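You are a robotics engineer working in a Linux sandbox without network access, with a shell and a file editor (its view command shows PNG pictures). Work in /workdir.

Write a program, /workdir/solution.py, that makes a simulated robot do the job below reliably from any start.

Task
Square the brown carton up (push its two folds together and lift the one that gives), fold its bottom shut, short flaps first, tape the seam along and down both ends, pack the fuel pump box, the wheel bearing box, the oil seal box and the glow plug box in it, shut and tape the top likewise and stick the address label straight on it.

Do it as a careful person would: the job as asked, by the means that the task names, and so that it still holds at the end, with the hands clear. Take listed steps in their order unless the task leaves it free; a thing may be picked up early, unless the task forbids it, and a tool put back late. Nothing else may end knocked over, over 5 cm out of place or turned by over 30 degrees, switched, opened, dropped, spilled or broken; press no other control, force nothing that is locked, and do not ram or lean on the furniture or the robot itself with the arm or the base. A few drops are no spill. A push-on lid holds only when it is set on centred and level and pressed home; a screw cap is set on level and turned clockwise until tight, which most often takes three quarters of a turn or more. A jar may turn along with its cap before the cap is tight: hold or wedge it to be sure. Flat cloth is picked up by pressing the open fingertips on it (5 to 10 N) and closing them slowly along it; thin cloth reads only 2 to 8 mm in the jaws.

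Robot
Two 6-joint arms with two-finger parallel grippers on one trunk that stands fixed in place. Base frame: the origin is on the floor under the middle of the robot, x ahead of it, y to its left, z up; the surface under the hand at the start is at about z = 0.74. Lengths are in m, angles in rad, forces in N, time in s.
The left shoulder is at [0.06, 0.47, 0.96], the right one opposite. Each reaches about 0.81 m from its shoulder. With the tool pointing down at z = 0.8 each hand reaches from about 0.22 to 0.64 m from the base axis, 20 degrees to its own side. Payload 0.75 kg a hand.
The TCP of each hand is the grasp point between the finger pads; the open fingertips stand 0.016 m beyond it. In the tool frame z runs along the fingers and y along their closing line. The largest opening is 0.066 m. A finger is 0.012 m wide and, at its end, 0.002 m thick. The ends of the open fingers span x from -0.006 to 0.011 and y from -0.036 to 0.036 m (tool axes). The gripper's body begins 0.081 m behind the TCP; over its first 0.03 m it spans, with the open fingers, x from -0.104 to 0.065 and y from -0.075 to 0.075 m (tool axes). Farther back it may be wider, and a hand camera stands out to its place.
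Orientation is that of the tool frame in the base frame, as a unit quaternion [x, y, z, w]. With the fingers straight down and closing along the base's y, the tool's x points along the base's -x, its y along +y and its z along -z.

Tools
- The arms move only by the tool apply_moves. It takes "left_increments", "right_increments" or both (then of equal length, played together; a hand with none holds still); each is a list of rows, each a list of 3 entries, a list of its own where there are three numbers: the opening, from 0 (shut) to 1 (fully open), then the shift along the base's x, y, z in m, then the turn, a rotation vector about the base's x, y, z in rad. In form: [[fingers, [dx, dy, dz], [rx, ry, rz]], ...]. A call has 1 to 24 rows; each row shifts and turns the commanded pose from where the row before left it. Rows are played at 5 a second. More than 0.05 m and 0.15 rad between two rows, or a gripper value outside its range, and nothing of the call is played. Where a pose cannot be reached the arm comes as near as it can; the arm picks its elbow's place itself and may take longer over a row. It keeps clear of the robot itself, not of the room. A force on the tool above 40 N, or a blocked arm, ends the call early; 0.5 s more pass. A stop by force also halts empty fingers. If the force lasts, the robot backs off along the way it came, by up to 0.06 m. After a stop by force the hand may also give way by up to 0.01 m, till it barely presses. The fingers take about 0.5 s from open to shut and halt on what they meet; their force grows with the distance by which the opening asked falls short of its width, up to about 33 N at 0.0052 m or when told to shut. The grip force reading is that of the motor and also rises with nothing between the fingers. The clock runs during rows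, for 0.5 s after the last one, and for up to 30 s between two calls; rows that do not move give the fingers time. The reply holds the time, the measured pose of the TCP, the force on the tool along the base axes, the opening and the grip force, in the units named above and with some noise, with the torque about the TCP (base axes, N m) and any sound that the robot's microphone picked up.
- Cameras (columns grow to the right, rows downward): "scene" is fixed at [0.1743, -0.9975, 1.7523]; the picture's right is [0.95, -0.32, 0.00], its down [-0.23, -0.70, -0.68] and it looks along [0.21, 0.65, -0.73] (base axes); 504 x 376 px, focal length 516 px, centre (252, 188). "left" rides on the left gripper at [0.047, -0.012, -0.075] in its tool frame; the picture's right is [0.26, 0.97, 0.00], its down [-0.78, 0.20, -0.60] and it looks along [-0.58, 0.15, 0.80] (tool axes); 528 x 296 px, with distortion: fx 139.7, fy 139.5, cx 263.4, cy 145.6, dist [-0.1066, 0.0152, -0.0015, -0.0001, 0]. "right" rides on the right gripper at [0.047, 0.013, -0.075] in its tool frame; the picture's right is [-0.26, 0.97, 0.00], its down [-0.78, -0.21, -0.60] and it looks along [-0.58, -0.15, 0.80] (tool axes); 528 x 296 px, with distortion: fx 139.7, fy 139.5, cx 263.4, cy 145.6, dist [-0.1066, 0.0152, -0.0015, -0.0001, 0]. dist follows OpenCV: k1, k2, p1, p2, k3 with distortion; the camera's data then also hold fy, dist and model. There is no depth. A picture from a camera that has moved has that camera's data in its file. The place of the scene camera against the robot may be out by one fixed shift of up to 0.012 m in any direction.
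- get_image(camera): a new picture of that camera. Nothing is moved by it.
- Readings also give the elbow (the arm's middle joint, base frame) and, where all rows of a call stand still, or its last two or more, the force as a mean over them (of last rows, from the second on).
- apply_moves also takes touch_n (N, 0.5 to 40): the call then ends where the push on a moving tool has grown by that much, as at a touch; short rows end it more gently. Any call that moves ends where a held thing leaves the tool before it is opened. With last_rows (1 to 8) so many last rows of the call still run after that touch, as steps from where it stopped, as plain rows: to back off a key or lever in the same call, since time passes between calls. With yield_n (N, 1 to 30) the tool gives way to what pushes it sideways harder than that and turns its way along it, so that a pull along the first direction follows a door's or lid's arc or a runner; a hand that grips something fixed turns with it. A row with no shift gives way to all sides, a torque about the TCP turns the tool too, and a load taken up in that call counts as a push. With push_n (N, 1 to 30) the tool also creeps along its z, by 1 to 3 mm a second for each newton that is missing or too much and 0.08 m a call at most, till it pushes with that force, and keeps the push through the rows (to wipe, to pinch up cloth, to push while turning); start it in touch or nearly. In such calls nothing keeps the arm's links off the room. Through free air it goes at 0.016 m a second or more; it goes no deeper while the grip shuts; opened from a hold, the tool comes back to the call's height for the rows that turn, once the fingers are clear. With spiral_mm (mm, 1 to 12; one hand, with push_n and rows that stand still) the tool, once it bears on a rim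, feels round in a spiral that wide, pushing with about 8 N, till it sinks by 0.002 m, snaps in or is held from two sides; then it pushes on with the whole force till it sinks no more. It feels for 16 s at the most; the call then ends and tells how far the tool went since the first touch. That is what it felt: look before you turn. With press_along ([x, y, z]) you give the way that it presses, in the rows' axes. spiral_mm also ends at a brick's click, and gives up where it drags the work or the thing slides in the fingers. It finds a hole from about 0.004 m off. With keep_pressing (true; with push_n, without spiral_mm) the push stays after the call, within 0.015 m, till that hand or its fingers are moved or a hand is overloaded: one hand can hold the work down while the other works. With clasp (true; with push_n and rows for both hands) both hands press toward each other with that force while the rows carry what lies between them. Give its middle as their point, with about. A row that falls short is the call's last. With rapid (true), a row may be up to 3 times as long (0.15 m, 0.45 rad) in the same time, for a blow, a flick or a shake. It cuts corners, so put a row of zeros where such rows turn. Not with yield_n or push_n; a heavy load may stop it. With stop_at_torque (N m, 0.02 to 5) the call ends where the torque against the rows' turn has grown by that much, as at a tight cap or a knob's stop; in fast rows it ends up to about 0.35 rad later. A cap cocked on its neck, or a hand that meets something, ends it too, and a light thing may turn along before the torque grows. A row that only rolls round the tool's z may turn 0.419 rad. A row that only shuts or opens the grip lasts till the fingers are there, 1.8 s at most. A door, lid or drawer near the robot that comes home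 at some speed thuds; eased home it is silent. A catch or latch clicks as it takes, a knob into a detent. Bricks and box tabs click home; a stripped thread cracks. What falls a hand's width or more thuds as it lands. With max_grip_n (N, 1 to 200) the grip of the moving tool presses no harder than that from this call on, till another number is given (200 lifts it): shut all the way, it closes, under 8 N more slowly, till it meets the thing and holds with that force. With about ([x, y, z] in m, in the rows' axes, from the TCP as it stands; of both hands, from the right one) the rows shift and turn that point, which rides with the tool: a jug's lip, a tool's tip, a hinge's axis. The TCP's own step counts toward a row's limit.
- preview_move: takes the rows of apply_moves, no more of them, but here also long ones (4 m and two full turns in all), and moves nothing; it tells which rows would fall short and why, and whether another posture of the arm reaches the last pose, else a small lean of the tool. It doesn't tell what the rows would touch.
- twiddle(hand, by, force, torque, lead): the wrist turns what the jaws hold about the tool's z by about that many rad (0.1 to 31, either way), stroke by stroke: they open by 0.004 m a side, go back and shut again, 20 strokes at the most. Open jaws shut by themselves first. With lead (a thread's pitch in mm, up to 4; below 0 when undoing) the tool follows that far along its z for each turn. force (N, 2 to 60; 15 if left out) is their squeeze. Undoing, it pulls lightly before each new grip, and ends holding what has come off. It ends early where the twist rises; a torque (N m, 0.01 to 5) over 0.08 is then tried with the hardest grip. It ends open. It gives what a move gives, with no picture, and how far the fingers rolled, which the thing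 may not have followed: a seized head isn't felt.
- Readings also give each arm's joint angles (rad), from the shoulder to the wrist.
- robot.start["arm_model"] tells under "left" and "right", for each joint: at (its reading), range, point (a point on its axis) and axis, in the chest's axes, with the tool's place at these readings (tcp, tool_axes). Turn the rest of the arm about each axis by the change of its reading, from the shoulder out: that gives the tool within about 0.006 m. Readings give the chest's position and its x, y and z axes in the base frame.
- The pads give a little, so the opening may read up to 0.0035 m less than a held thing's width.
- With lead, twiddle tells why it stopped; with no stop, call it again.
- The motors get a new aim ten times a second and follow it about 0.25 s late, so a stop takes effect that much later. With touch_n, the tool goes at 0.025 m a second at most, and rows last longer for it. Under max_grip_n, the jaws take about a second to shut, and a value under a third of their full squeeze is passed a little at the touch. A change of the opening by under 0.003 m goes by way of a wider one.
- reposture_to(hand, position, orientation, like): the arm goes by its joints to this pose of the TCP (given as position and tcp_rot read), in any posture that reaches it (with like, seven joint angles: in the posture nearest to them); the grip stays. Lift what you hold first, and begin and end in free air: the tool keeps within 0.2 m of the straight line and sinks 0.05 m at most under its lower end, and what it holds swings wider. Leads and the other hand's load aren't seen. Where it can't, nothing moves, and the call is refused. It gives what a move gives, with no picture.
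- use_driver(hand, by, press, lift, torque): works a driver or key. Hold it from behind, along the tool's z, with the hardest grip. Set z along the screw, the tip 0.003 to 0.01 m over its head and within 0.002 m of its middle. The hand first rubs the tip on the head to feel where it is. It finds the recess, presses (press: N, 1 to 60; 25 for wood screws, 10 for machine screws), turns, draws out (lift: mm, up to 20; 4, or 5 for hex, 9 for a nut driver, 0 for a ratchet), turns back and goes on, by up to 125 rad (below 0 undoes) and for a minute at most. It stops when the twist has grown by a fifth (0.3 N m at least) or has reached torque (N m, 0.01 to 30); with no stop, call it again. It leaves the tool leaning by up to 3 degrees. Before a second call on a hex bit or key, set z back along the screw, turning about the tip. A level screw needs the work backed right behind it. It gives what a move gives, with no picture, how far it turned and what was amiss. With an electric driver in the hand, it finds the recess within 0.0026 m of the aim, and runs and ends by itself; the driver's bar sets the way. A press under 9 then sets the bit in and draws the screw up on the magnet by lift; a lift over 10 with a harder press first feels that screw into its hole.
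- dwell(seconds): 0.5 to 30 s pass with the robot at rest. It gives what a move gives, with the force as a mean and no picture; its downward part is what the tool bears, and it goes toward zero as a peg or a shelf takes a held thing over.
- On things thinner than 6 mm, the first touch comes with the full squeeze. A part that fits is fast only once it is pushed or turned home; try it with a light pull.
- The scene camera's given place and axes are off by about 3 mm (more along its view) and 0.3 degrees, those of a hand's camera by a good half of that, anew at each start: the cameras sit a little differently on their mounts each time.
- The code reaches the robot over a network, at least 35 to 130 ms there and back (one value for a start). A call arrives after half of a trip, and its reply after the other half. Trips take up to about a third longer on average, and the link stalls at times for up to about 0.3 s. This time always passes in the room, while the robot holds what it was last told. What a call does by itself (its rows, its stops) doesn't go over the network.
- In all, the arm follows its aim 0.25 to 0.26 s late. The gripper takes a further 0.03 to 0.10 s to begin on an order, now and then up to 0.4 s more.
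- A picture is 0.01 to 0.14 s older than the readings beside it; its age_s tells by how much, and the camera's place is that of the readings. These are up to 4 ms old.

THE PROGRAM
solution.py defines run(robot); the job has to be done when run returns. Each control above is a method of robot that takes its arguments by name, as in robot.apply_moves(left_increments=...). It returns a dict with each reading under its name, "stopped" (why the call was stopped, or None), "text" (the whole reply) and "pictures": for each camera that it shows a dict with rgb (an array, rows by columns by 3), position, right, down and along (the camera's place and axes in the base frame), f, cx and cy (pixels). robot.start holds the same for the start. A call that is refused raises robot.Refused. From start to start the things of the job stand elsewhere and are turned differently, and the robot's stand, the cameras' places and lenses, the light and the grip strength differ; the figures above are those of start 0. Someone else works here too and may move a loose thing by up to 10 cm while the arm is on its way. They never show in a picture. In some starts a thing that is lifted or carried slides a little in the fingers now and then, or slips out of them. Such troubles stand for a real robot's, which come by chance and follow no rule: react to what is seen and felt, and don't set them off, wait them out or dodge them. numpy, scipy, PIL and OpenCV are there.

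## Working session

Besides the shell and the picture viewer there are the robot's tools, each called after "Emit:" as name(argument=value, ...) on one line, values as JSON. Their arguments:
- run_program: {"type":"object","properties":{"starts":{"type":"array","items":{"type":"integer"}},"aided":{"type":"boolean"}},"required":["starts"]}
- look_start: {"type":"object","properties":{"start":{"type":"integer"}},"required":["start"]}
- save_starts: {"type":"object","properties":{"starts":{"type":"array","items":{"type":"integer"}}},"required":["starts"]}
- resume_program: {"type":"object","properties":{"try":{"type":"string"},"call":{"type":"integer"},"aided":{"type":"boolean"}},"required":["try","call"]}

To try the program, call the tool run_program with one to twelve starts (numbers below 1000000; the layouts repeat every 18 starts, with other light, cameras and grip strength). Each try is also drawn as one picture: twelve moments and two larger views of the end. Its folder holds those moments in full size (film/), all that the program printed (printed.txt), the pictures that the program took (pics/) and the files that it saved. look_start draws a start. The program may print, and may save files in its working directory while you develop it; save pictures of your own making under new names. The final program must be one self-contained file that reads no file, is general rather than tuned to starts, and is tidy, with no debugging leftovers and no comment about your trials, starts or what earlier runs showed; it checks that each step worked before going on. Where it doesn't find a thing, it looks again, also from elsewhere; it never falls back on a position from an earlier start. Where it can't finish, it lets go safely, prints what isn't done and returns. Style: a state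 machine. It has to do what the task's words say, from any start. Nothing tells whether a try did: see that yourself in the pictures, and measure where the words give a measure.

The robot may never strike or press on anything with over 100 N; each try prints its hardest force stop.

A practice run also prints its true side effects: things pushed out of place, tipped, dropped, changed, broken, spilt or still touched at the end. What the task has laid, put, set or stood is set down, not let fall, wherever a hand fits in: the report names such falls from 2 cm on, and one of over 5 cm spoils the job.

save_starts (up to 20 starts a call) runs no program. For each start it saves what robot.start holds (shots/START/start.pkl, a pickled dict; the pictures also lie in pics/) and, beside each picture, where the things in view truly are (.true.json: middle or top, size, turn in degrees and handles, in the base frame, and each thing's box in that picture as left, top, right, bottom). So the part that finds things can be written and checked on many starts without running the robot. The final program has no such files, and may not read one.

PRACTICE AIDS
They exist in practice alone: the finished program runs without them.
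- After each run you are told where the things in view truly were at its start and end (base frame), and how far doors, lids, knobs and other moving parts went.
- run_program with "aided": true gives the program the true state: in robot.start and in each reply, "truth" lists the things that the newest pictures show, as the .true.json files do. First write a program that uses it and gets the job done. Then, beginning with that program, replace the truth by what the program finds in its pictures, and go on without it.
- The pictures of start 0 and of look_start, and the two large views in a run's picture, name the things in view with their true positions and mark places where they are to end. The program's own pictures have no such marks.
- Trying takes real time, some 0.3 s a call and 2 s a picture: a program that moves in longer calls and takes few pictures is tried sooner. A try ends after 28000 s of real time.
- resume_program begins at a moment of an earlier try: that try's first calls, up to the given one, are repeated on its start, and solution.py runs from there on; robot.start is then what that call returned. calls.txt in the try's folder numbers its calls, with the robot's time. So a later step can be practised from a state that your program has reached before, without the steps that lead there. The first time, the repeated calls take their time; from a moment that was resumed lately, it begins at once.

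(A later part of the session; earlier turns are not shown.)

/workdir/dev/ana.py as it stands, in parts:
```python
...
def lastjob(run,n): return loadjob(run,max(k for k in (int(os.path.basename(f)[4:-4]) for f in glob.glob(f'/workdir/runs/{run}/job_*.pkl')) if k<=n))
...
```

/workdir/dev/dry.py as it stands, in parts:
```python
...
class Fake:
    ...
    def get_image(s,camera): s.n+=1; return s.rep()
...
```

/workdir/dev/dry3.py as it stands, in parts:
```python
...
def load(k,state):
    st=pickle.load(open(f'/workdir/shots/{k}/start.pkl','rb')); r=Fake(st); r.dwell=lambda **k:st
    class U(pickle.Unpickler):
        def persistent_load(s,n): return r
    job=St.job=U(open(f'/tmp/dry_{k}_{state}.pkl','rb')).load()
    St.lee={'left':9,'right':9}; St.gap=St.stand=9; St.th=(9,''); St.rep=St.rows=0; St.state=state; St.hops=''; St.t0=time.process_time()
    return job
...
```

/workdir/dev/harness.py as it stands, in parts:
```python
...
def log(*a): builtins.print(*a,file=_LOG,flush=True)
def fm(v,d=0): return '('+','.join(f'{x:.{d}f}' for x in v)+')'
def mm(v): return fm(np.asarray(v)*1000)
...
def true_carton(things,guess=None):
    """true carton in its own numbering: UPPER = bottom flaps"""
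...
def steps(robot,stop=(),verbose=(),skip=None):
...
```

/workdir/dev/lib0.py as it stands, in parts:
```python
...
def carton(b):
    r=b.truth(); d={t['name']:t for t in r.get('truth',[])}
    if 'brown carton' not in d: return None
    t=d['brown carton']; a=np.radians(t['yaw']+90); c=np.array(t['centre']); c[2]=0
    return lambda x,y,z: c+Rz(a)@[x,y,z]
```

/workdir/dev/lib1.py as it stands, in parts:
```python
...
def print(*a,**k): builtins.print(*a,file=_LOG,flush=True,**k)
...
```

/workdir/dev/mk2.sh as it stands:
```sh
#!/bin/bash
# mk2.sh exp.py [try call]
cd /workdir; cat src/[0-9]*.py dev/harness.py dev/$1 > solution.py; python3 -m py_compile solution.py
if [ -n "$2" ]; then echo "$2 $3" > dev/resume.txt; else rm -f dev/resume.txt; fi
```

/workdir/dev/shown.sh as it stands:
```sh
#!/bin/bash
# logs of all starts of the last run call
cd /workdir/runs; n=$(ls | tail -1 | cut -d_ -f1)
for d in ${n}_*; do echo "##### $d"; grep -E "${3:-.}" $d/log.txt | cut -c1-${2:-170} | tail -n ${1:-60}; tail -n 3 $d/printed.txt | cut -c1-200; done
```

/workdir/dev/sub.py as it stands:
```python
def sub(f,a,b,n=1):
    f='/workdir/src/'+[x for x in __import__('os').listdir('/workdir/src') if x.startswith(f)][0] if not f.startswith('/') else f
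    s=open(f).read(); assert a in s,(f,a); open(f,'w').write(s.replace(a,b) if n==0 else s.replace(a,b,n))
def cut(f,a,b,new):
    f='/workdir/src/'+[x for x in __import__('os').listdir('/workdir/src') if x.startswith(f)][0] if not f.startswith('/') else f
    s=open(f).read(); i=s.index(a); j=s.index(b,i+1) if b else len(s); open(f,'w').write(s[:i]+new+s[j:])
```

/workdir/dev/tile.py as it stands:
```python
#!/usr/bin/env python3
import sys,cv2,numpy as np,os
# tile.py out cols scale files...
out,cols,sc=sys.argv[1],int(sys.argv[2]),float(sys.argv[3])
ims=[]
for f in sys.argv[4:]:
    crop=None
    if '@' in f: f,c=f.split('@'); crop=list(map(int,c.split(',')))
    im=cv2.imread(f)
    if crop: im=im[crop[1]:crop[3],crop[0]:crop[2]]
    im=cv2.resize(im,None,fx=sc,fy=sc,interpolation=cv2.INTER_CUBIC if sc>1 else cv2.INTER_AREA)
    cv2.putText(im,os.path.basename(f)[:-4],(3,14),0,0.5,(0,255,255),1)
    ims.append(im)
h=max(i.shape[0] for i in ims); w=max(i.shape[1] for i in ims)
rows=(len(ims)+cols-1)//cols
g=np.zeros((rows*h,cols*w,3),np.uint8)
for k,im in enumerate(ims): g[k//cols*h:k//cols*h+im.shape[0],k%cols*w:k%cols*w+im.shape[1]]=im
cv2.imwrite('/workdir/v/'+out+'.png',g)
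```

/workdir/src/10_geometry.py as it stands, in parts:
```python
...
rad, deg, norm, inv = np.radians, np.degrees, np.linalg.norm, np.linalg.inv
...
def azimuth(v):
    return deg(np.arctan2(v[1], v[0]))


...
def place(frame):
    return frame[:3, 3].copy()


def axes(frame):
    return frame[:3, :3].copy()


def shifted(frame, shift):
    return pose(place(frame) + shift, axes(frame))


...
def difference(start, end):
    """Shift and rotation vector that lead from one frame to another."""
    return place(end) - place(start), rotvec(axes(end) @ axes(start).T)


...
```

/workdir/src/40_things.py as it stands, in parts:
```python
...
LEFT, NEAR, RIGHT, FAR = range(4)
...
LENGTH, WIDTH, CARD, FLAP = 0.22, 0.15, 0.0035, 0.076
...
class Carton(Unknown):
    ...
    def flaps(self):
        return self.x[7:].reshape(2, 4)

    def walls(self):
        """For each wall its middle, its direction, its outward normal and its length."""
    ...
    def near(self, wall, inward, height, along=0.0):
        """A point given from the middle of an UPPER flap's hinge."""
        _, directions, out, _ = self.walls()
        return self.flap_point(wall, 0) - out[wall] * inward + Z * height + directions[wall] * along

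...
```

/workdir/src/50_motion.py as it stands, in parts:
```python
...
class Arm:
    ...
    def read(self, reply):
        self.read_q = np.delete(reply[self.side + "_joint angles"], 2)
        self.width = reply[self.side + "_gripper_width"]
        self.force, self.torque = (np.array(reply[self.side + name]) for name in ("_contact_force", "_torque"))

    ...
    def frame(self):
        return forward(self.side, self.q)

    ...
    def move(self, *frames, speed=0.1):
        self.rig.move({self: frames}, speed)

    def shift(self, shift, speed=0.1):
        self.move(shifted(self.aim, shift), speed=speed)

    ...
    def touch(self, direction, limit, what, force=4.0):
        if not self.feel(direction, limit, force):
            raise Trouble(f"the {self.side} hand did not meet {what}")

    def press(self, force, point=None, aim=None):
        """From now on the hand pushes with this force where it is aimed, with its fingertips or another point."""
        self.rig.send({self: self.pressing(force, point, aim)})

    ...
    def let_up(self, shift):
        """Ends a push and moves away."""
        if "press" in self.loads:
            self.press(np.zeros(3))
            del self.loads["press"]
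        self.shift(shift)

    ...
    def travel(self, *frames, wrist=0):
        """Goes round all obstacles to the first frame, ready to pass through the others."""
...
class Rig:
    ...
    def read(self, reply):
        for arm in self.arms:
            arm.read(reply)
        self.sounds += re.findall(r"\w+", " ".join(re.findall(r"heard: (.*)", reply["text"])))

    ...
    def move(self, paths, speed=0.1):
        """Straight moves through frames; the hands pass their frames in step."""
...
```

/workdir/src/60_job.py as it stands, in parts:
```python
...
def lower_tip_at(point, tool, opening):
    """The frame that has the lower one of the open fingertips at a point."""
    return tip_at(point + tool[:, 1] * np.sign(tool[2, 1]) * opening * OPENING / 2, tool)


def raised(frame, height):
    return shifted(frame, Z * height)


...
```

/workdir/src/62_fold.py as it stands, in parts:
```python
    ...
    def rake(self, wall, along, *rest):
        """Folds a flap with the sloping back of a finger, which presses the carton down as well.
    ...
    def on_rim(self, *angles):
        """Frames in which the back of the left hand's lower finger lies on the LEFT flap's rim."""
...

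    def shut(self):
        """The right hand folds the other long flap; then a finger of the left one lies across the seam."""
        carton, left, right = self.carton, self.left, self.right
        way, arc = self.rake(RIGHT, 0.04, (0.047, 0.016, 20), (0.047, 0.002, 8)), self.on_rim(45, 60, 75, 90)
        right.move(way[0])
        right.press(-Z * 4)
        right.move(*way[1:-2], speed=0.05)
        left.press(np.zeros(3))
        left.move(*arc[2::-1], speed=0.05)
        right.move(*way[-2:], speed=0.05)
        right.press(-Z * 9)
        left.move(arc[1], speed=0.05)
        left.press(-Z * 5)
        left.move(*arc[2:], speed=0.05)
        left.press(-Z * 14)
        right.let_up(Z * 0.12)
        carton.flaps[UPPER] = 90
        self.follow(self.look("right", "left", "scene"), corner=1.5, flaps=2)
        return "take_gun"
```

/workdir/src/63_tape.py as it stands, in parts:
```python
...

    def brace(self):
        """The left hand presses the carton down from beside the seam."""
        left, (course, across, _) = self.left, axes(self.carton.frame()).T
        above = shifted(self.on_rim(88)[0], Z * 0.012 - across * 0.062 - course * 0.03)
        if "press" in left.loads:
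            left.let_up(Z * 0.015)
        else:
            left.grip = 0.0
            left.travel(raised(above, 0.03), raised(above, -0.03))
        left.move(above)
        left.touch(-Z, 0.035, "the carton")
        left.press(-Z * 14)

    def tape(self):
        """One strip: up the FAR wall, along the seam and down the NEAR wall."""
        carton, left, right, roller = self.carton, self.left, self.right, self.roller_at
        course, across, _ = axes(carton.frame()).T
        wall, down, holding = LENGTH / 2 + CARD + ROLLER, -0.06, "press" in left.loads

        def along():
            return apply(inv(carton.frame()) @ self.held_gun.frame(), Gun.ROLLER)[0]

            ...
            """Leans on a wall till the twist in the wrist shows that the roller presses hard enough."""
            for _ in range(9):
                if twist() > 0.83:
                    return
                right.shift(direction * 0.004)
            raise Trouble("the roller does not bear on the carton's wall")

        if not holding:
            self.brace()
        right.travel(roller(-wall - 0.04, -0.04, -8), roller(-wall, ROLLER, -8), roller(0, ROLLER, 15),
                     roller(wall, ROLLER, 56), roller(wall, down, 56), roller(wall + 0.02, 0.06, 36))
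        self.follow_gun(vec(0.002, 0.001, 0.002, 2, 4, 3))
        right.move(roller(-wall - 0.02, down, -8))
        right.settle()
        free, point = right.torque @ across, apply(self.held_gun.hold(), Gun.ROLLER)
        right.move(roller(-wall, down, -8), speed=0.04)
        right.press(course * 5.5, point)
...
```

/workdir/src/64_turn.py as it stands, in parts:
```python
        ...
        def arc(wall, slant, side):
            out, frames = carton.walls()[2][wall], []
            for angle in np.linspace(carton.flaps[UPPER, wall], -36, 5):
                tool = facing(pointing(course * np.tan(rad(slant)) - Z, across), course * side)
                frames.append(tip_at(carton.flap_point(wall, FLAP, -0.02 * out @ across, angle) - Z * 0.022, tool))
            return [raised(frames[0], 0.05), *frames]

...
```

```bash
cd /workdir; for k in 3 11 12 13 7; do echo "## $k"; awk '/=== fold_short/{f=1} /=== tape/{f=0} f' runs/085_start$k/log.txt | grep -v again | head -9 | cut -c1-190; done; ls runs/085_start3/film runs/085_start3/pics | head -40
```

```text
## 3
=== fold_short at call 118 t=163 cpu=19
  follow #133 o(402,-189,866) az151 w(-0.00,0.00,1.00) th88 U(-1,-0,-11,70) L(1,1,-1,-1) | q0.55 e(-0,-5,0) r(0,0,-1) th-0 U(1,1,1,0)
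  follow #147 o(399,-188,866) az152 w(-0.00,0.00,1.00) th87 U(-1,63,-11,70) L(0,1,0,-1) | q0.57 e(1,-4,0) r(0,0,-1) th+0 U(1,0,1,1)
=== fold_long at call 147 t=208 cpu=20
  follow #173 o(401,-193,866) az153 w(-0.00,-0.00,1.00) th87 U(90,90,-11,90) L(-2,1,3,-1) | q0.54 e(2,-3,0) r(-0,0,-1) th+0 U(-1,0,-0,0)
=== shut at call 173 t=238 cpu=20
  follow #194 o(419,-180,866) az163 w(0.00,0.00,1.00) th88 U(90,90,29,90) L(-3,1,1,-1) | q0.46 e(1,-2,0) r(0,-0,-0) th-0 U(-2,-1,59,0)
=== take_gun at call 194 t=267 cpu=21
  follow_gun #217 x(4,-0,-2)(1,53,0) truth-est centre(-3,-5,1) handle(-3,-4,2) tilt12 roller in carton(-341,225,-68) o(419,-180,866)
## 11
=== fold_short at call 130 t=184 cpu=23
  follow #145 o(383,-191,866) az151 w(-0.00,0.00,1.00) th88 U(-2,-0,-12,72) L(1,1,-0,-1) | q0.56 e(-5,-2,0) r(0,0,-0) th-0 U(0,1,2,-1)
  follow #155 o(380,-190,866) az151 w(0.00,-0.00,1.00) th88 U(-1,66,-12,72) L(1,1,1,-1) | q0.60 e(-4,-0,0) r(-0,-0,0) th-0 U(0,0,1,-0)
=== fold_long at call 155 t=230 cpu=24
  follow #182 o(382,-193,866) az151 w(0.00,-0.00,1.00) th87 U(90,90,-12,90) L(-0,1,2,-1) | q0.58 e(-4,-0,0) r(-0,-0,-0) th-0 U(-1,0,1,0)
=== shut at call 182 t=267 cpu=25
  follow #205 o(401,-179,866) az160 w(0.00,0.00,1.00) th87 U(90,90,30,90) L(-4,1,2,-1) | q0.46 e(-3,0,0) r(0,-0,-0) th-0 U(-3,-1,58,0)
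=== take_gun at call 205 t=298 cpu=26
  follow_gun #225 x(3,-1,4)(0,55,-0) truth-est centre(-7,-3,-3) handle(-6,-2,-5) tilt12 roller in carton(-331,292,-68) o(401,-180,866)
## 12
=== fold_short at call 140 t=195 cpu=23
  follow #155 o(334,-189,866) az150 w(-0.00,0.00,1.00) th87 U(-1,0,-14,64) L(2,1,-1,-1) | q0.51 e(1,2,0) r(0,0,0) th+0 U(1,1,2,0)
  follow #167 o(331,-188,866) az150 w(0.00,-0.00,1.00) th88 U(-1,64,-14,64) L(2,1,-0,-1) | q0.53 e(2,3,0) r(-0,-0,0) th-0 U(1,2,0,-1)
=== fold_long at call 167 t=243 cpu=24
  follow #194 o(336,-191,866) az150 w(-0.00,-0.00,1.00) th87 U(90,90,-14,90) L(1,1,1,-1) | q0.54 e(4,4,0) r(-0,0,0) th+0 U(-1,0,0,0)
=== shut at call 194 t=280 cpu=25
  follow #215 o(356,-169,866) az159 w(-0.00,0.00,1.00) th87 U(86,89,30,90) L(-3,1,2,-1) | q0.48 e(2,3,0) r(0,0,1) th-1 U(4,-0,54,-1)
=== take_gun at call 215 t=308 cpu=26
  follow_gun #233 x(1,0,-2)(0,45,0) truth-est centre(-1,4,2) handle(-1,3,4) tilt4 roller in carton(-360,294,-42) o(355,-173,866)
## 13
=== fold_short at call 116 t=170 cpu=21
  follow #131 o(409,-192,866) az151 w(0.00,0.00,1.00) th88 U(-1,-0,-10,64) L(1,1,-2,-1) | q0.54 e(-5,-6,0) r(0,-0,-1) th-0 U(1,1,1,-0)
  follow #145 o(407,-192,866) az151 w(0.00,-0.00,1.00) th88 U(-1,66,-10,64) L(0,1,-0,-1) | q0.58 e(-5,-5,0) r(-0,-0,-1) th+0 U(1,1,2,0)
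=== fold_long at call 145 t=214 cpu=22
  follow #170 o(413,-197,866) az151 w(0.00,0.00,1.00) th87 U(90,90,-10,90) L(-1,1,1,-1) | q0.58 e(-4,-5,0) r(0,-0,-1) th+0 U(-1,0,0,0)
=== shut at call 170 t=244 cpu=23
  follow #193 o(438,-178,866) az165 w(-0.00,0.00,1.00) th87 U(90,90,28,90) L(-4,1,4,-1) | q0.27 e(-17,-30,0) r(0,0,-10) th+2 U(-1,0,61,0)
=== take_gun at call 193 t=274 cpu=23
  follow_gun #216 x(1,-1,-0)(0,54,0) truth-est centre(-4,-7,-1) handle(-4,-8,1) tilt13 roller in carton(-312,321,-73) o(438,-178,866)
## 7
=== fold_short at call 114 t=176 cpu=21
  follow #127 o(380,-202,866) az152 w(-0.00,0.00,1.00) th87 U(-1,-0,-4,66) L(1,0,0,-0) | q0.56 e(5,1,0) r(0,0,-0) th+0 U(-1,2,0,0)
  follow #141 o(377,-199,866) az152 w(0.00,-0.00,1.00) th87 U(-1,64,-4,66) L(1,0,0,-0) | q0.58 e(4,0,0) r(-0,-0,-0) th+0 U(0,0,1,0)
=== fold_long at call 141 t=220 cpu=21
  follow #166 o(383,-202,866) az152 w(0.00,0.00,1.00) th87 U(90,90,-4,90) L(1,0,2,-0) | q0.56 e(5,0,0) r(0,-0,-1) th-0 U(1,0,0,0)
=== shut at call 166 t=250 cpu=22
  follow #189 o(392,-192,866) az156 w(-0.00,-0.00,1.00) th87 U(83,90,83,90) L(-3,0,5,-0) | q0.51 e(4,0,0) r(-0,0,-0) th-0 U(4,-1,0,-3)
=== take_gun at call 189 t=281 cpu=23
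  follow_gun #212 x(3,-1,0)(0,55,1) truth-est centre(2,1,-1) handle(2,-1,-1) tilt13 roller in carton(-370,216,-74) o(391,-194,866)
runs/085_start3/film:
00_0s.png
01_27s.png
02_63s.png
03_82s.png
04_106s.png
05_125s.png
06_155s.png
07_183s.png
08_208s.png
09_251s.png
10_276s.png
11_292s.png

runs/085_start3/pics:
000_left.json
000_left.png
000_right.json
000_right.png
000_scene.json
000_scene.png
003_right.json
003_right.png
006_right.json
006_right.png
009_left.json
009_left.png
011_left.json
011_left.png
014_left.json
014_left.png
016_left.json
016_left.png
019_left.json
019_left.png
024_right.json
024_right.png
026_right.json
026_right.png
029_right.json
```

```bash
cd /workdir; for k in 6 9 10; do echo "## $k"; tail -n 13 runs/085_start$k/log.txt | grep -v "NOTE\|TROUB" | cut -c1-170; done; echo; tail -n 16 runs/085_start2/log.txt | grep -v "NOTE\|TROUB"| cut -c1-170; python3 dev/tile.py out 2 1 runs/085_start2/film/11_* runs/085_start10/film/11_*
```

```text
## 6
down #402 l (337,37,777) e(-3,-0,4) r(0,0,-0) F(-2,3,2) w51.7 lee0.49
  again #405 fuel pump box moved 2 q0.50 at(360,37)-0 err(-2,-1,-1)
=== pack at call 405 t=545 cpu=38
   hop fuel pump box right tilt10 False
  again #410 fuel pump box moved 2 q0.48 at(360,35)0 err(-2,-3,-1)
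  again #411 fuel pump box moved 0 q0.48 at(360,35)1 err(-2,-3,-0)
  again #417 fuel pump box moved 0 q0.54 at(360,35)1 err(-2,-3,-0)
 #426 l (358,271,1029) e(-2,1,-1) r(0,0,0) F(0,-0,0) w65.9 lee0.93
 #426 r (361,31,925) e(0,0,0) r(0,0,0) F(-2,-5,-1) w0.0 lee0.51
   TRUTH trouble #429 o(416,-182,793) az-34 w(0.00,0.00,-1.00) th87 U(90,90,90,90) L(-9,1,-31,-1)
sounds {'rip', 'snap'}
## 9
  follow #471 o(373,-192,792) az148 w(-0.00,0.00,1.00) th93 U(-12,-1,-28,1) L(90,90,90,90) | q0.52 e(2,1,-0) r(0,0,0) th+0 U(-1,1,1,-0)
   packed fuel pump box (0,0,0) 0.5425519 (56,1,-46)
=== pack at call 471 t=671 cpu=56
   hop wheel bearing box right tilt10 False
  again #476 wheel bearing box moved 3 q0.52 at(300,26)-1 err(2,-2,-0)
  again #477 wheel bearing box moved 0 q0.53 at(300,26)-0 err(2,-2,1)
  again #480 wheel bearing box moved 0 q0.50 at(300,26)-1 err(2,-2,0)
 #485 l (329,450,1031) e(-1,0,1) r(-0,-0,-0) F(-0,0,1) w66.0 lee0.91
 #485 r (318,31,868) e(0,0,0) r(0,0,0) F(-0,0,1) w0.0 lee0.50
   TRUTH trouble #488 o(373,-192,792) az-32 w(0.00,0.00,-1.00) th87 U(90,90,90,90) L(-12,1,-28,-1)
sounds {'snap', 'rip'}
## 10
=== pack at call 513 t=712 cpu=78
   hop wheel bearing box right tilt10 False
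  again #516 wheel bearing box moved 2 q0.63 at(602,-275)60 err(2,1,0)
  again #517 wheel bearing box moved 0 q0.63 at(602,-275)60 err(2,1,0)
  again #523 wheel bearing box moved 1 q0.62 at(602,-276)61 err(2,0,1)
  follow #534 o(391,-191,794) az146 w(-0.01,-0.02,1.00) th93 U(1,-1,-34,1) L(89,90,89,90) | q0.45 e(1,2,-2) r(-1,1,-0) th+1 U(-27,1,12,2)
 #544 l (359,273,1031) e(-1,3,1) r(-0,0,0) F(0,0,-0) w66.0 lee0.92
 #544 r (376,-143,836) e(0,0,0) r(0,0,0) F(-1,-1,4) w55.4 lee0.77
   TRUTH trouble #547 o(392,-189,794) az-33 w(-0.01,-0.01,-1.00) th87 U(89,90,89,90) L(-8,1,-34,-1)
sounds {'rip', 'snap'}

  follow #629 o(389,-224,796) az150 w(-0.02,-0.04,1.00) th93 U(-20,-1,-5,0) L(87,90,87,90) | q0.43 e(-7,3,-4) r(-2,1,1) th-1 U(2,2,9,-1)
down #637 r (425,-243,812) e(1,2,2) r(0,-1,0) F(1,0,4) w26.9 lee0.77
  follow #642 o(389,-224,796) az150 w(-0.02,-0.04,1.00) th93 U(-20,-1,-5,0) L(87,90,87,90) | q0.47 e(-7,2,-4) r(-2,1,-1) th+0 U(3,2,7,-2)
   packed glow plug box (-9,-1,-1) 0.6349184 (-49,1,-9)
=== pack at call 642 t=861 cpu=65
=== fold_short at call 642 t=861 cpu=65
  follow #657 o(392,-219,796) az150 w(0.02,0.04,1.00) th93 U(-20,-1,-5,67) L(87,90,87,90) | q0.54 e(-5,3,-4) r(2,-1,-0) th+1 U(1,1,7,1)
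  follow #671 o(392,-219,796) az150 w(0.02,0.04,1.00) th93 U(-20,65,-5,67) L(87,90,87,90) | q0.54 e(-4,3,-4) r(2,-1,0) th+0 U(1,-2,8,-0)
=== fold_long at call 671 t=901 cpu=66
 #688 l (336,-188,932) e(0,0,0) r(0,0,0) F(2,-1,1) w0.0 lee0.34
 #688 r (355,-230,983) e(2,-0,5) r(0,-1,0) F(-1,-1,-1) w65.8 lee0.66
   TRUTH trouble #691 o(407,-251,796) az-21 w(0.02,0.04,-1.00) th87 U(87,90,87,90) L(17,72,-5,88)
sounds {'rip', 'snap'}
```

View /workdir/v/out.png

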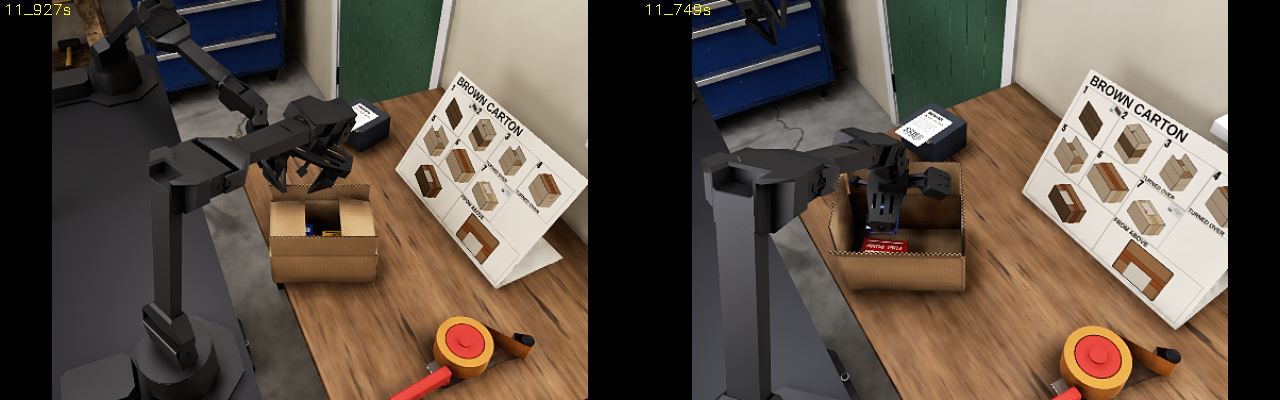

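```bash
cd /workdir; awk '/=== spread/{f=1} f' runs/085_start10/log.txt | grep -v "NOTE\|TROUB\|again\|=== pack" | cut -c1-160; for k in 0 2 5 6 7 9 10; do awk '/=== spread/{f=1} f&&/follow/{n++; if(n==2){print; exit}}' runs/085_start$k/log.txt | cut -c1-160; done; tail -n 16 runs/085_start10/calls.txt | tr '\n' ';'
```

```text
=== spread at call 371 t=487 cpu=39
  follow #379 o(389,-223,794) az150 w(-0.01,-0.02,1.00) th93 U(-0,-1,1,1) L(89,90,89,90) | q0.52 e(1,0,-2) r(-1,1,0) th-0 U(-2,2,-2,5)
astride #388 l (395,-137,902) e(-1,0,-5) r(0,-0,-0) F(1,-1,1) w30.0 lee0.30
astride #388 r (344,-285,911) e(1,-0,-0) r(-0,-0,-0) F(-0,1,1) w29.8 lee0.69
   TRUTH astride #390 o(389,-223,794) az-30 w(0.01,0.02,-1.00) th87 U(89,90,89,90) L(-0,1,1,-1)
bent #393 l (417,-94,895) e(-9,-7,3) r(-1,0,-1) F(-4,-8,1) w31.0 lee0.44
bent #393 r (316,-329,900) e(-0,3,3) r(0,-1,0) F(2,5,3) w30.4 lee0.57
   TRUTH bent #396 o(395,-199,794) az-33 w(-0.01,-0.01,-1.00) th87 U(89,90,89,90) L(-11,1,-63,-1)
  follow #405 o(405,-179,794) az143 w(-0.01,-0.01,1.00) th93 U(1,-1,-26,1) L(89,90,89,90) | q0.34 e(-17,-29,-2) r(-1,1,2) th+1 U(-19,1,8,2)
   hop fuel pump box left tilt0 (416,99,740)
   hop fuel pump box left tilt0 (416,99,740)
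   hop fuel pump box right tilt40 (479,-401,740)
down #453 r (502,-398,775) e(-3,2,5) r(0,0,0) F(-7,-1,4) w51.6 lee0.10
   hop fuel pump box right tilt10 False
  follow #472 o(405,-179,794) az143 w(-0.01,-0.01,1.00) th93 U(1,-1,-26,1) L(89,90,89,90) | q0.39 e(-16,-25,-2) r(-1,1,1) th+1 U(-27,-1,6,0)
down #481 r (351,-177,791) e(-0,-1,4) r(0,-0,-0) F(0,1,5) w51.6 lee0.71
  follow #486 o(391,-191,794) az146 w(-0.01,-0.02,1.00) th93 U(1,-1,-34,1) L(89,90,89,90) | q0.50 e(1,2,-2) r(-1,1,0) th+1 U(-27,1,11,2)
   packed fuel pump box (-0,2,1) 0.56731945 (42,17,-42)
   hop wheel bearing box right tilt40 (604,-276,740)
down #510 r (589,-296,760) e(-2,2,3) r(0,-0,-0) F(-4,-1,4) w55.4 lee0.42
   hop wheel bearing box right tilt10 False
  follow #534 o(391,-191,794) az146 w(-0.01,-0.02,1.00) th93 U(1,-1,-34,1) L(89,90,89,90) | q0.45 e(1,2,-2) r(-1,1,-0) th+1 U(-27,1,12,2)
 #544 l (359,273,1031) e(-1,3,1) r(-0,0,0) F(0,0,-0) w66.0 lee0.92
 #544 r (376,-143,836) e(0,0,0) r(0,0,0) F(-1,-1,4) w55.4 lee0.77
   TRUTH trouble #547 o(392,-189,794) az-33 w(-0.01,-0.01,-1.00) th87 U(89,90,89,90) L(-8,1,-34,-1)
sounds {'rip', 'snap'}
  follow #356 o(419,-184,793) az147 w(-0.00,-0.00,1.00) th93 U(-1,-1,-33,1) L(90,90,90,90) | q0.55 e(3,-3,-1) r(-0,0,-1) th+0 U(-2,1,-2,0)
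  follow #377 o(392,-219,796) az150 w(0.03,0.04,1.00) th93 U(-20,-1,-5,0) L(87,90,87,90) | q0.54 e(-5,5,-4) r(3,-1,0) th+0 U(-3,2,5,1)
  follow #367 o(396,-195,793) az145 w(-0.00,-0.00,1.00) th93 U(-8,-1,-30,1) L(90,90,90,90) | q0.55 e(-5,-2,-0) r(-0,0,-0) th-0 U(1,2,1,-1)
  follow #374 o(416,-182,793) az146 w(-0.00,-0.00,1.00) th93 U(-9,-1,-31,1) L(90,90,90,90) | q0.54 e(-3,-4,-1) r(-0,0,-0) th-0 U(-0,1,-2,-1)
  follow #385 o(391,-180,793) az146 w(-0.01,-0.01,1.00) th93 U(-4,-0,-32,0) L(90,90,89,90) | q0.56 e(3,-1,-1) r(-0,0,-0) th-0 U(0,1,-1,-1)
  follow #381 o(373,-192,792) az148 w(0.00,0.00,1.00) th93 U(-12,-1,-28,1) L(90,90,90,90) | q0.54 e(2,-0,0) r(0,-0,0) th-1 U(-3,-1,0,1)
  follow #405 o(405,-179,794) az143 w(-0.01,-0.01,1.00) th93 U(1,-1,-26,1) L(89,90,89,90) | q0.34 e(-17,-29,-2) r(-1,1,2) th+1 U(-19,1,8,2)
532 738.5 s get_image;533 738.6 s get_image;534 738.7 s get_image;535 740.5 s apply_moves;536 741.3 s apply_moves;537 742.0 s apply_moves;538 742.8 s apply_moves;539 743.5 s apply_moves;540 745.7 s apply_moves;541 746.5 s apply_moves;542 747.2 s apply_moves;543 748.0 s apply_moves;544 748.9 s apply_moves;545 749.0 s get_image;546 749.0 s get_image;547 749.1 s get_image;
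```

```bash
cd /workdir; cat > /tmp/a.py <<'E'
exec(open('/workdir/dev/ana.py').read())
for run,ns in (('085_start10',(531,532,533,534)),):
  j=lastjob(run,ns[0])
  for n in ns:
    if os.path.exists(f'/workdir/runs/{run}/p{n:04d}.pkl'):
        c,pic,tr,rd=pickle.load(open(f'/workdir/runs/{run}/p{n:04d}.pkl','rb')); cv2.imwrite(f'/tmp/s{n}.png',pic['rgb'][...,::-1]); print(n,c,rd['right_position'],[(t['name'],t['centre']) for t in tr if 'box' in t['name']])
for n in (545,546,547):
    c,pic,tr,rd=pickle.load(open(f'/workdir/runs/{run}/p{n:04d}.pkl','rb')); cv2.imwrite(f'/tmp/s{n}.png',pic['rgb'][...,::-1])
E
python3 /tmp/a.py; python3 dev/tile.py out 2 1 /tmp/s532.png /tmp/s533.png /tmp/s546.png /tmp/s547.png
```

```text
532 right [0.3495, -0.1662, 1.0022] [('fuel pump box', [0.348, -0.182, 0.768]), ('wheel bearing box', [0.347, -0.163, 0.986]), ('oil seal box', [0.456, 0.023, 0.756]), ('glow plug box', [0.332, 0.099, 0.754])]
533 left [0.3495, -0.1662, 1.0022] [('fuel pump box', [0.348, -0.182, 0.768]), ('wheel bearing box', [0.347, -0.164, 0.986]), ('oil seal box', [0.456, 0.023, 0.756]), ('glow plug box', [0.332, 0.099, 0.754])]
534 scene [0.3495, -0.1662, 1.0022] [('fuel pump box', [0.348, -0.182, 0.768]), ('wheel bearing box', [0.347, -0.164, 0.986]), ('oil seal box', [0.456, 0.023, 0.756]), ('glow plug box', [0.332, 0.099, 0.754])]
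```

View /workdir/v/out.png

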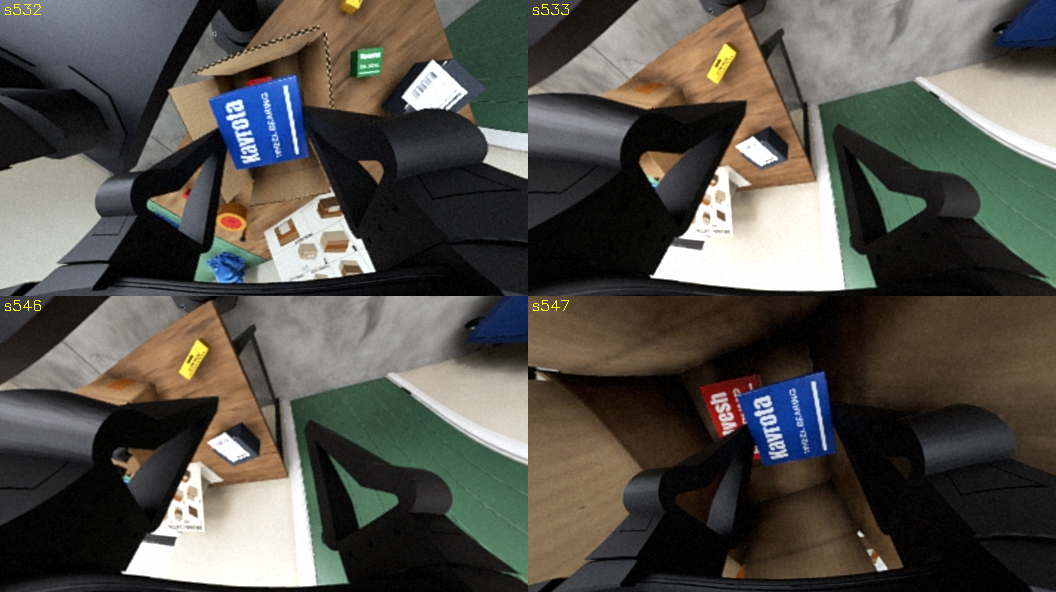

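```bash
cd /workdir; cat > dev/x4.py <<'E'
def spy_on(names, cams=('scene',)):
    for name in names:
        def wrapit(name):
            f=getattr(Arm,name)
            def g(s,*a,**k):
                top=not getattr(SPY,'d2',0); SPY.d2=getattr(SPY,'d2',0)+1
                try: r=f(s,*a,**k)
                finally: SPY.d2-=1
                if top:
                    c=truth2(*cams); sh=difference(s.aim,s.frame)[0]; log(f'{name} {s.side[0]} #{SPY.n} e{mm(sh)} F{fm(s.force)}',c)
                return r
            setattr(Arm,name,g)
        wrapit(name)
def truth2(*cams):
    d={}
    for c in cams: SPY.get_image(camera=c); d.update(SPY.fresh)
    c=true_carton(d)
    return c and f"o{mm(place(c.frame()))} az{azimuth(c.frame()[:3,0]):.0f} t{deg(np.arccos(abs(c.frame()[2,2]))):.0f} U{fm(c.flaps[0])} L{fm(c.flaps[1])}"
E
cat dev/x4.py > dev/x5.py; cat >> dev/x5.py <<'E'
def run(robot):
    spy_on(('move','press','let_up')); steps(robot,stop=('take_gun',))
E
dev/mk2.sh x5.py 085_start3 173
```

```text
(no output)
```

Emit:
resume_program(try="085_start3", call=173, aided=true)

```text
start 3: the program ran to its end; ended at 271 s after 35 calls; force stops 0; side effects: sp carton is still touched; sp carton front bottom is still touched; picture: runs/086_start3/film.png
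truly, at the start (base frame, m): fuel pump box middle [0.51, 0.195, 0.76], turned -82.0 degrees; brown carton inside top [0.458, -0.129, 0.818], turned -119.0 degrees; wheel bearing box middle [0.407, 0.069, 0.752], turned -130.0 degrees; oil seal box middle [0.516, 0.065, 0.756], turned -12.0 degrees; glow plug box middle [0.351, 0.204, 0.754], turned 145.0 degrees; address label middle [0.633, 0.177, 0.815], turned -110.0 degrees; brown carton back bottom flap middle [0.347, -0.24, 0.751], turned to 0.0 degrees (shut 90.0, open 0.0); brown carton front bottom flap middle [0.419, -0.108, 0.742], turned to 0.0 degrees (shut 90.0, open 0.0); brown carton left bottom flap middle [0.439, -0.079, 0.748], turned to 0.0 degrees (shut 90.0, open 0.0); brown carton back wall middle [0.425, -0.282, 0.751], turned to 178.0 degrees (shut 90.0, open 0.0); brown carton left wall middle [0.514, -0.12, 0.748], turned to 2.0 degrees (shut 90.0, open 0.0); brown carton right wall middle [0.408, -0.313, 0.744], turned to 2.0 degrees (shut 90.0, open 0.0); brown carton back top flap middle [0.503, -0.325, 0.751], turned to 0.0 degrees (shut 90.0, open 0.0); brown carton front top flap middle [0.575, -0.193, 0.742], turned to 0.0 degrees (shut 90.0, open 0.0); brown carton left top flap middle [0.588, -0.161, 0.748], turned to 0.0 degrees (shut 90.0, open 0.0); label feeder middle [0.658, 0.169, 0.777], turned -110.0 degrees
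truly, at the end (base frame, m): brown carton middle [0.447, -0.103, 0.866], turned 165.0 degrees; fuel pump box middle [0.51, 0.195, 0.76], turned -82.0 degrees; brown carton inside top [0.427, -0.177, 0.911], turned 165.0 degrees; wheel bearing box middle [0.407, 0.069, 0.752], turned -130.0 degrees; oil seal box middle [0.516, 0.065, 0.756], turned -12.0 degrees; glow plug box middle [0.351, 0.204, 0.754], turned 145.0 degrees; address label middle [0.633, 0.177, 0.815], turned -110.0 degrees; brown carton right bottom flap middle [0.352, -0.159, 0.913], turned to 90.0 degrees (shut 90.0, open 0.0); brown carton right wall middle [0.316, -0.147, 0.866], turned to 87.4 degrees (shut 90.0, open 0.0); brown carton back bottom flap middle [0.405, -0.232, 0.95], turned to 29.1 degrees (shut 90.0, open 0.0); brown carton front bottom flap middle [0.437, -0.14, 0.917], turned to 90.3 degrees (shut 90.0, open 0.0); brown carton back wall middle [0.4, -0.25, 0.866], turned to 92.6 degrees (shut 90.0, open 0.0); brown carton right top flap middle [0.317, -0.147, 0.781], turned to 0.9 degrees (shut 90.0, open 0.0); brown carton left bottom flap middle [0.495, -0.194, 0.913], turned to 90.0 degrees (shut 90.0, open 0.0); brown carton back top flap middle [0.401, -0.248, 0.778], turned to 2.6 degrees (shut 90.0, open 0.0); brown carton left top flap middle [0.532, -0.206, 0.781], turned to -1.0 degrees (shut 90.0, open 0.0)
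truly, parts that move: brown carton back bottom flap turns from 90 (shut) to 0 (open) degrees: 0 at the start, -24.5 to 53.5 on the way, 29.1 at the end; brown carton front bottom flap turns from 90 (shut) to 0 (open) degrees: 0 at the start, -5.3 to 90.3 on the way, 90.3 at the end; brown carton left bottom flap turns from 90 (shut) to 0 (open) degrees: 0 at the start, 0 to 122.2 on the way, 90 at the end; brown carton back wall turns from 90 (shut) to 0 (open) degrees: 178 at the start, 45 to 178 on the way, 92.6 at the end; brown carton left wall turns from 90 (shut) to 0 (open) degrees: 2 at the start, 2 to 135 on the way, 87.4 at the end; brown carton right wall turns from 90 (shut) to 0 (open) degrees: 2 at the start, 2 to 135 on the way, 87.4 at the end; brown carton back top flap turns from 90 (shut) to 0 (open) degrees: 0 at the start, -3.9 to 3.5 on the way, 2.6 at the end; brown carton front top flap turns from 90 (shut) to 0 (open) degrees: 0 at the start, -2.4 to 3.5 on the way, -2.3 at the end
```

```bash
cd /workdir; dev/shown.sh 30 150
```

```text
##### 086_start3
move r #177 e(0,1,-1) F(1,-0,1) o(401,-194,866) az153 t0 U(90,90,-11,90) L(-2,0,4,-1)
move r #182 e(1,-2,3) F(0,0,8) o(401,-194,866) az153 t0 U(90,90,-11,90) L(-2,0,3,-1)
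press r #184 e(1,-2,3) F(-1,-1,10) o(401,-194,866) az153 t0 U(90,90,-12,90) L(-2,0,3,-1)
move r #186 e(0,-3,4) F(-4,-4,5) o(401,-194,866) az153 t0 U(90,90,53,90) L(-2,0,3,-1)
press l #188 e(-1,-3,2) F(0,2,2) o(402,-194,867) az153 t0 U(89,90,54,90) L(-2,0,3,-1)
move l #190 e(-3,-2,-2) F(3,-4,-1) o(403,-191,866) az153 t0 U(53,89,53,89) L(-2,0,1,-1)
move r #192 e(3,-7,8) F(1,-2,8) o(423,-170,866) az162 t0 U(54,88,38,89) L(-2,1,-2,-1)
press r #194 e(2,-11,3) F(2,-3,6) o(424,-169,866) az162 t0 U(54,88,33,89) L(-2,1,-2,-1)
move l #196 e(4,2,3) F(-3,7,1) o(424,-170,866) az163 t0 U(62,88,33,89) L(-2,1,-1,-1)
press l #198 e(3,1,2) F(-2,5,5) o(424,-170,866) az164 t0 U(63,88,33,89) L(-2,1,-1,-1)
move l #200 e(9,1,14) F(-5,10,14) o(424,-172,866) az164 t0 U(81,88,34,90) L(-2,1,0,-1)
press l #202 e(8,1,14) F(-3,8,22) o(424,-172,866) az164 t0 U(82,88,34,90) L(-2,1,1,-1)
let_up r #205 e(2,-4,2) F(-4,-2,-2) o(424,-177,866) az165 t0 U(90,88,29,90) L(-2,1,3,-1)
  follow #208 o(424,-176,866) az165 w(-0.00,-0.00,1.00) th87 U(90,90,29,90) L(-2,1,3,-1) | q0.44 e(1,-2,0) r(-0,0,0) th-1 U(1,-2,59,-2)
=== take_gun at call 208 t=270 cpu=3
```

```bash
cd /workdir; cat > /tmp/e.py <<'E'
exec(open('/workdir/dev/sub.py').read())
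cut('62','''        way, arc = self.rake(RIGHT''','''        left.press(-Z * 5)
        left.move(*arc[2:]''','''        way, arc = self.rake(RIGHT, 0.04, (0.051, 0.013, 20), (0.051, 0.002, 8)), self.on_rim(45, 60, 75, 90)
        right.move(way[0])
        right.press(-Z * 4)
        right.move(*way[1:-1], speed=0.05)
        left.press(-Z * 5)
        left.shift(carton.walls()[2][LEFT] * 0.03, speed=0.04)
        right.press(-Z * 11, aim=way[-1])
        left.let_up(Z * 0.06)
        left.move(*arc[:2], speed=0.05)
''')
E
python3 /tmp/e.py; sed -i "s/spy_on(('move','press','let_up'))/spy_on(('move','press','let_up','shift'))/" dev/x5.py; dev/mk2.sh x5.py 085_start3 173
```

```text
(no output)
```

Emit:
resume_program(try="085_start3", call=173, aided=true)

```text
start 3: the program ran to its end; ended at 273 s after 37 calls; force stops 0; side effects: sp carton back bottom is still touched; sp carton is still touched; sp carton front bottom is still touched; picture: runs/087_start3/film.png
truly, at the start (base frame, m): fuel pump box middle [0.51, 0.195, 0.76], turned -82.0 degrees; brown carton inside top [0.458, -0.129, 0.818], turned -119.0 degrees; wheel bearing box middle [0.407, 0.069, 0.752], turned -130.0 degrees; oil seal box middle [0.516, 0.065, 0.756], turned -12.0 degrees; glow plug box middle [0.351, 0.204, 0.754], turned 145.0 degrees; address label middle [0.633, 0.177, 0.815], turned -110.0 degrees; brown carton back bottom flap middle [0.347, -0.24, 0.751], turned to 0.0 degrees (shut 90.0, open 0.0); brown carton front bottom flap middle [0.419, -0.108, 0.742], turned to 0.0 degrees (shut 90.0, open 0.0); brown carton left bottom flap middle [0.439, -0.079, 0.748], turned to 0.0 degrees (shut 90.0, open 0.0); brown carton back wall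 middle [0.425, -0.282, 0.751], turned to 178.0 degrees (shut 90.0, open 0.0); brown carton left wall middle [0.514, -0.12, 0.748], turned to 2.0 degrees (shut 90.0, open 0.0); brown carton right wall middle [0.408, -0.313, 0.744], turned to 2.0 degrees (shut 90.0, open 0.0); brown carton back top flap middle [0.503, -0.325, 0.751], turned to 0.0 degrees (shut 90.0, open 0.0); brown carton front top flap middle [0.575, -0.193, 0.742], turned to 0.0 degrees (shut 90.0, open 0.0); brown carton left top flap middle [0.588, -0.161, 0.748], turned to 0.0 degrees (shut 90.0, open 0.0); label feeder middle [0.658, 0.169, 0.777], turned -110.0 degrees
truly, at the end (base frame, m): brown carton middle [0.442, -0.123, 0.866], turned 152.0 degrees; fuel pump box middle [0.51, 0.195, 0.76], turned -82.0 degrees; brown carton inside top [0.406, -0.191, 0.911], turned 152.0 degrees; wheel bearing box middle [0.407, 0.069, 0.752], turned -130.0 degrees; oil seal box middle [0.516, 0.065, 0.756], turned -12.0 degrees; glow plug box middle [0.351, 0.204, 0.754], turned 145.0 degrees; address label middle [0.633, 0.177, 0.815], turned -110.0 degrees; brown carton right bottom flap middle [0.338, -0.156, 0.913], turned to 90.0 degrees (shut 90.0, open 0.0); brown carton back bottom flap middle [0.384, -0.223, 0.917], turned to 90.3 degrees (shut 90.0, open 0.0); brown carton front bottom flap middle [0.424, -0.157, 0.918], turned to 89.2 degrees (shut 90.0, open 0.0); brown carton back wall middle [0.366, -0.257, 0.866], turned to 91.7 degrees (shut 90.0, open 0.0); brown carton left bottom flap middle [0.469, -0.224, 0.913], turned to 90.0 degrees (shut 90.0, open 0.0); brown carton back top flap middle [0.366, -0.256, 0.778], turned to 2.3 degrees (shut 90.0, open 0.0); brown carton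 front top flap middle [0.443, -0.122, 0.778], turned to -2.1 degrees (shut 90.0, open 0.0); brown carton left wall middle [0.502, -0.243, 0.866], turned to 88.3 degrees (shut 90.0, open 0.0); brown carton left top flap middle [0.503, -0.243, 0.782], turned to -1.0 degrees (shut 90.0, open 0.0)
truly, parts that move: brown carton back bottom flap turns from 90 (shut) to 0 (open) degrees: 0 at the start, -12.3 to 90.3 on the way, 90.3 at the end; brown carton front bottom flap turns from 90 (shut) to 0 (open) degrees: 0 at the start, 0 to 90.3 on the way, 89.2 at the end; brown carton left bottom flap turns from 90 (shut) to 0 (open) degrees: 0 at the start, 0 to 90 on the way, 90 at the end; brown carton back wall turns from 90 (shut) to 0 (open) degrees: 178 at the start, 88.2 to 178 on the way, 91.7 at the end; brown carton left wall turns from 90 (shut) to 0 (open) degrees: 2 at the start, 2 to 91.8 on the way, 88.3 at the end; brown carton right wall turns from 90 (shut) to 0 (open) degrees: 2 at the start, 2 to 91.8 on the way, 88.3 at the end; brown carton back top flap turns from 90 (shut) to 0 (open) degrees: 0 at the start, -3.3 to 3.5 on the way, 2.3 at the end; brown carton front top flap turns from 90 (shut) to 0 (open) degrees: 0 at the start, -2.4 to 6.1 on the way, -2.1 at the end
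```

```bash
cd /workdir; dev/shown.sh 30 150
```

```text
##### 087_start3
move r #177 e(1,1,-2) F(1,-0,1) o(401,-194,866) az153 t0 U(90,90,-11,90) L(-2,0,4,0)
move r #183 e(2,-1,4) F(1,-1,11) o(401,-194,866) az153 t0 U(90,90,-12,90) L(-2,0,3,0)
press r #185 e(2,-1,4) F(-0,0,17) o(401,-193,866) az153 t0 U(90,90,-12,90) L(-2,0,3,0)
move r #187 e(1,-3,6) F(0,-1,9) o(402,-193,866) az153 t0 U(90,90,71,90) L(-2,0,3,-1)
press l #189 e(-1,-3,-1) F(-1,4,4) o(402,-193,866) az153 t0 U(90,90,71,90) L(-2,0,2,-1)
shift l #191 e(-14,-7,-0) F(2,-6,4) o(406,-179,866) az149 t0 U(90,90,68,90) L(4,0,2,-1)
press r #193 e(4,1,14) F(1,0,19) o(406,-178,866) az149 t0 U(90,90,71,90) L(6,0,2,-1)
let_up l #196 e(-8,-1,-53) F(3,-8,-13) o(408,-176,867) az148 t0 U(86,90,70,89) L(6,0,-3,-1)
move l #198 e(3,-0,6) F(-2,4,2) o(405,-187,866) az151 t0 U(61,89,85,89) L(6,0,0,-1)
press l #200 e(3,-1,0) F(1,1,3) o(405,-187,866) az151 t0 U(64,90,86,89) L(6,0,1,-1)
move l #202 e(7,1,7) F(-2,7,8) o(405,-189,866) az152 t0 U(87,90,88,90) L(6,0,1,-1)
press l #204 e(7,1,5) F(1,4,18) o(404,-190,866) az152 t0 U(89,90,90,90) L(6,0,2,-1)
let_up r #207 e(3,-4,-0) F(-3,-3,-2) o(404,-190,866) az152 t0 U(89,90,90,90) L(-2,0,2,-1)
  follow #210 o(404,-190,866) az152 w(-0.00,0.00,1.00) th88 U(89,90,90,90) L(-2,0,2,-1) | q0.46 e(3,-3,0) r(0,0,1) th-0 U(1,-2,-2,-5)
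=== take_gun at call 210 t=272 cpu=3
```

```bash
cd /workdir; cat > /tmp/e.py <<'E'
exec(open('/workdir/dev/sub.py').read())
cut('63','''    def brace(self):''','''    def tape(self):''','')
sub('63','self.brace()','self.brace(0.062, -0.03)',0)
cut('62','''    def shut(self):''','''        left.press(-Z * 5)
        left.move(*arc[2:]''','''    def brace(self, aside, along=0.0):
        """The left hand presses the carton down from beside the seam."""
        left, (course, across, _) = self.left, axes(self.carton.frame()).T
        above = shifted(self.on_rim(88)[0], Z * 0.012 - across * aside + course * along)
        if "press" in left.loads:
            left.let_up(Z * 0.015)
        else:
            left.grip = 0.0
            left.travel(raised(above, 0.03), raised(above, -0.03))
        left.move(above)
        left.touch(-Z, 0.035, "the carton")
        left.press(-Z * 14)

    def shut(self):
        """The right hand folds the other long flap; then a finger of the left one lies across the seam."""
        carton, left, right = self.carton, self.left, self.right
        pin = lower_tip_at(carton.near(LEFT, 0.06, CARD / 2, -0.025), axes(right.aim), right.grip)
        right.move(raised(pin, 0.012))
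        right.press(-Z * 10, aim=pin)
        self.brace(0.034)
        right.let_up(Z * 0.12)
        way, arc = self.rake(RIGHT, 0.04, (0.051, 0.014, 20), (0.051, 0.002, 8)), self.on_rim(45, 60, 75, 90)
        right.move(way[0])
        right.press(-Z * 4)
        right.move(*way[1:], speed=0.05)
        right.press(-Z * 11)
        left.let_up(Z * 0.06)
        left.move(*arc[:2], speed=0.05)
''')
E
python3 /tmp/e.py; sed -i "s/'let_up','shift'/'let_up'/" dev/x5.py; dev/mk2.sh x5.py 085_start3 173
```

```text
(no output)
```

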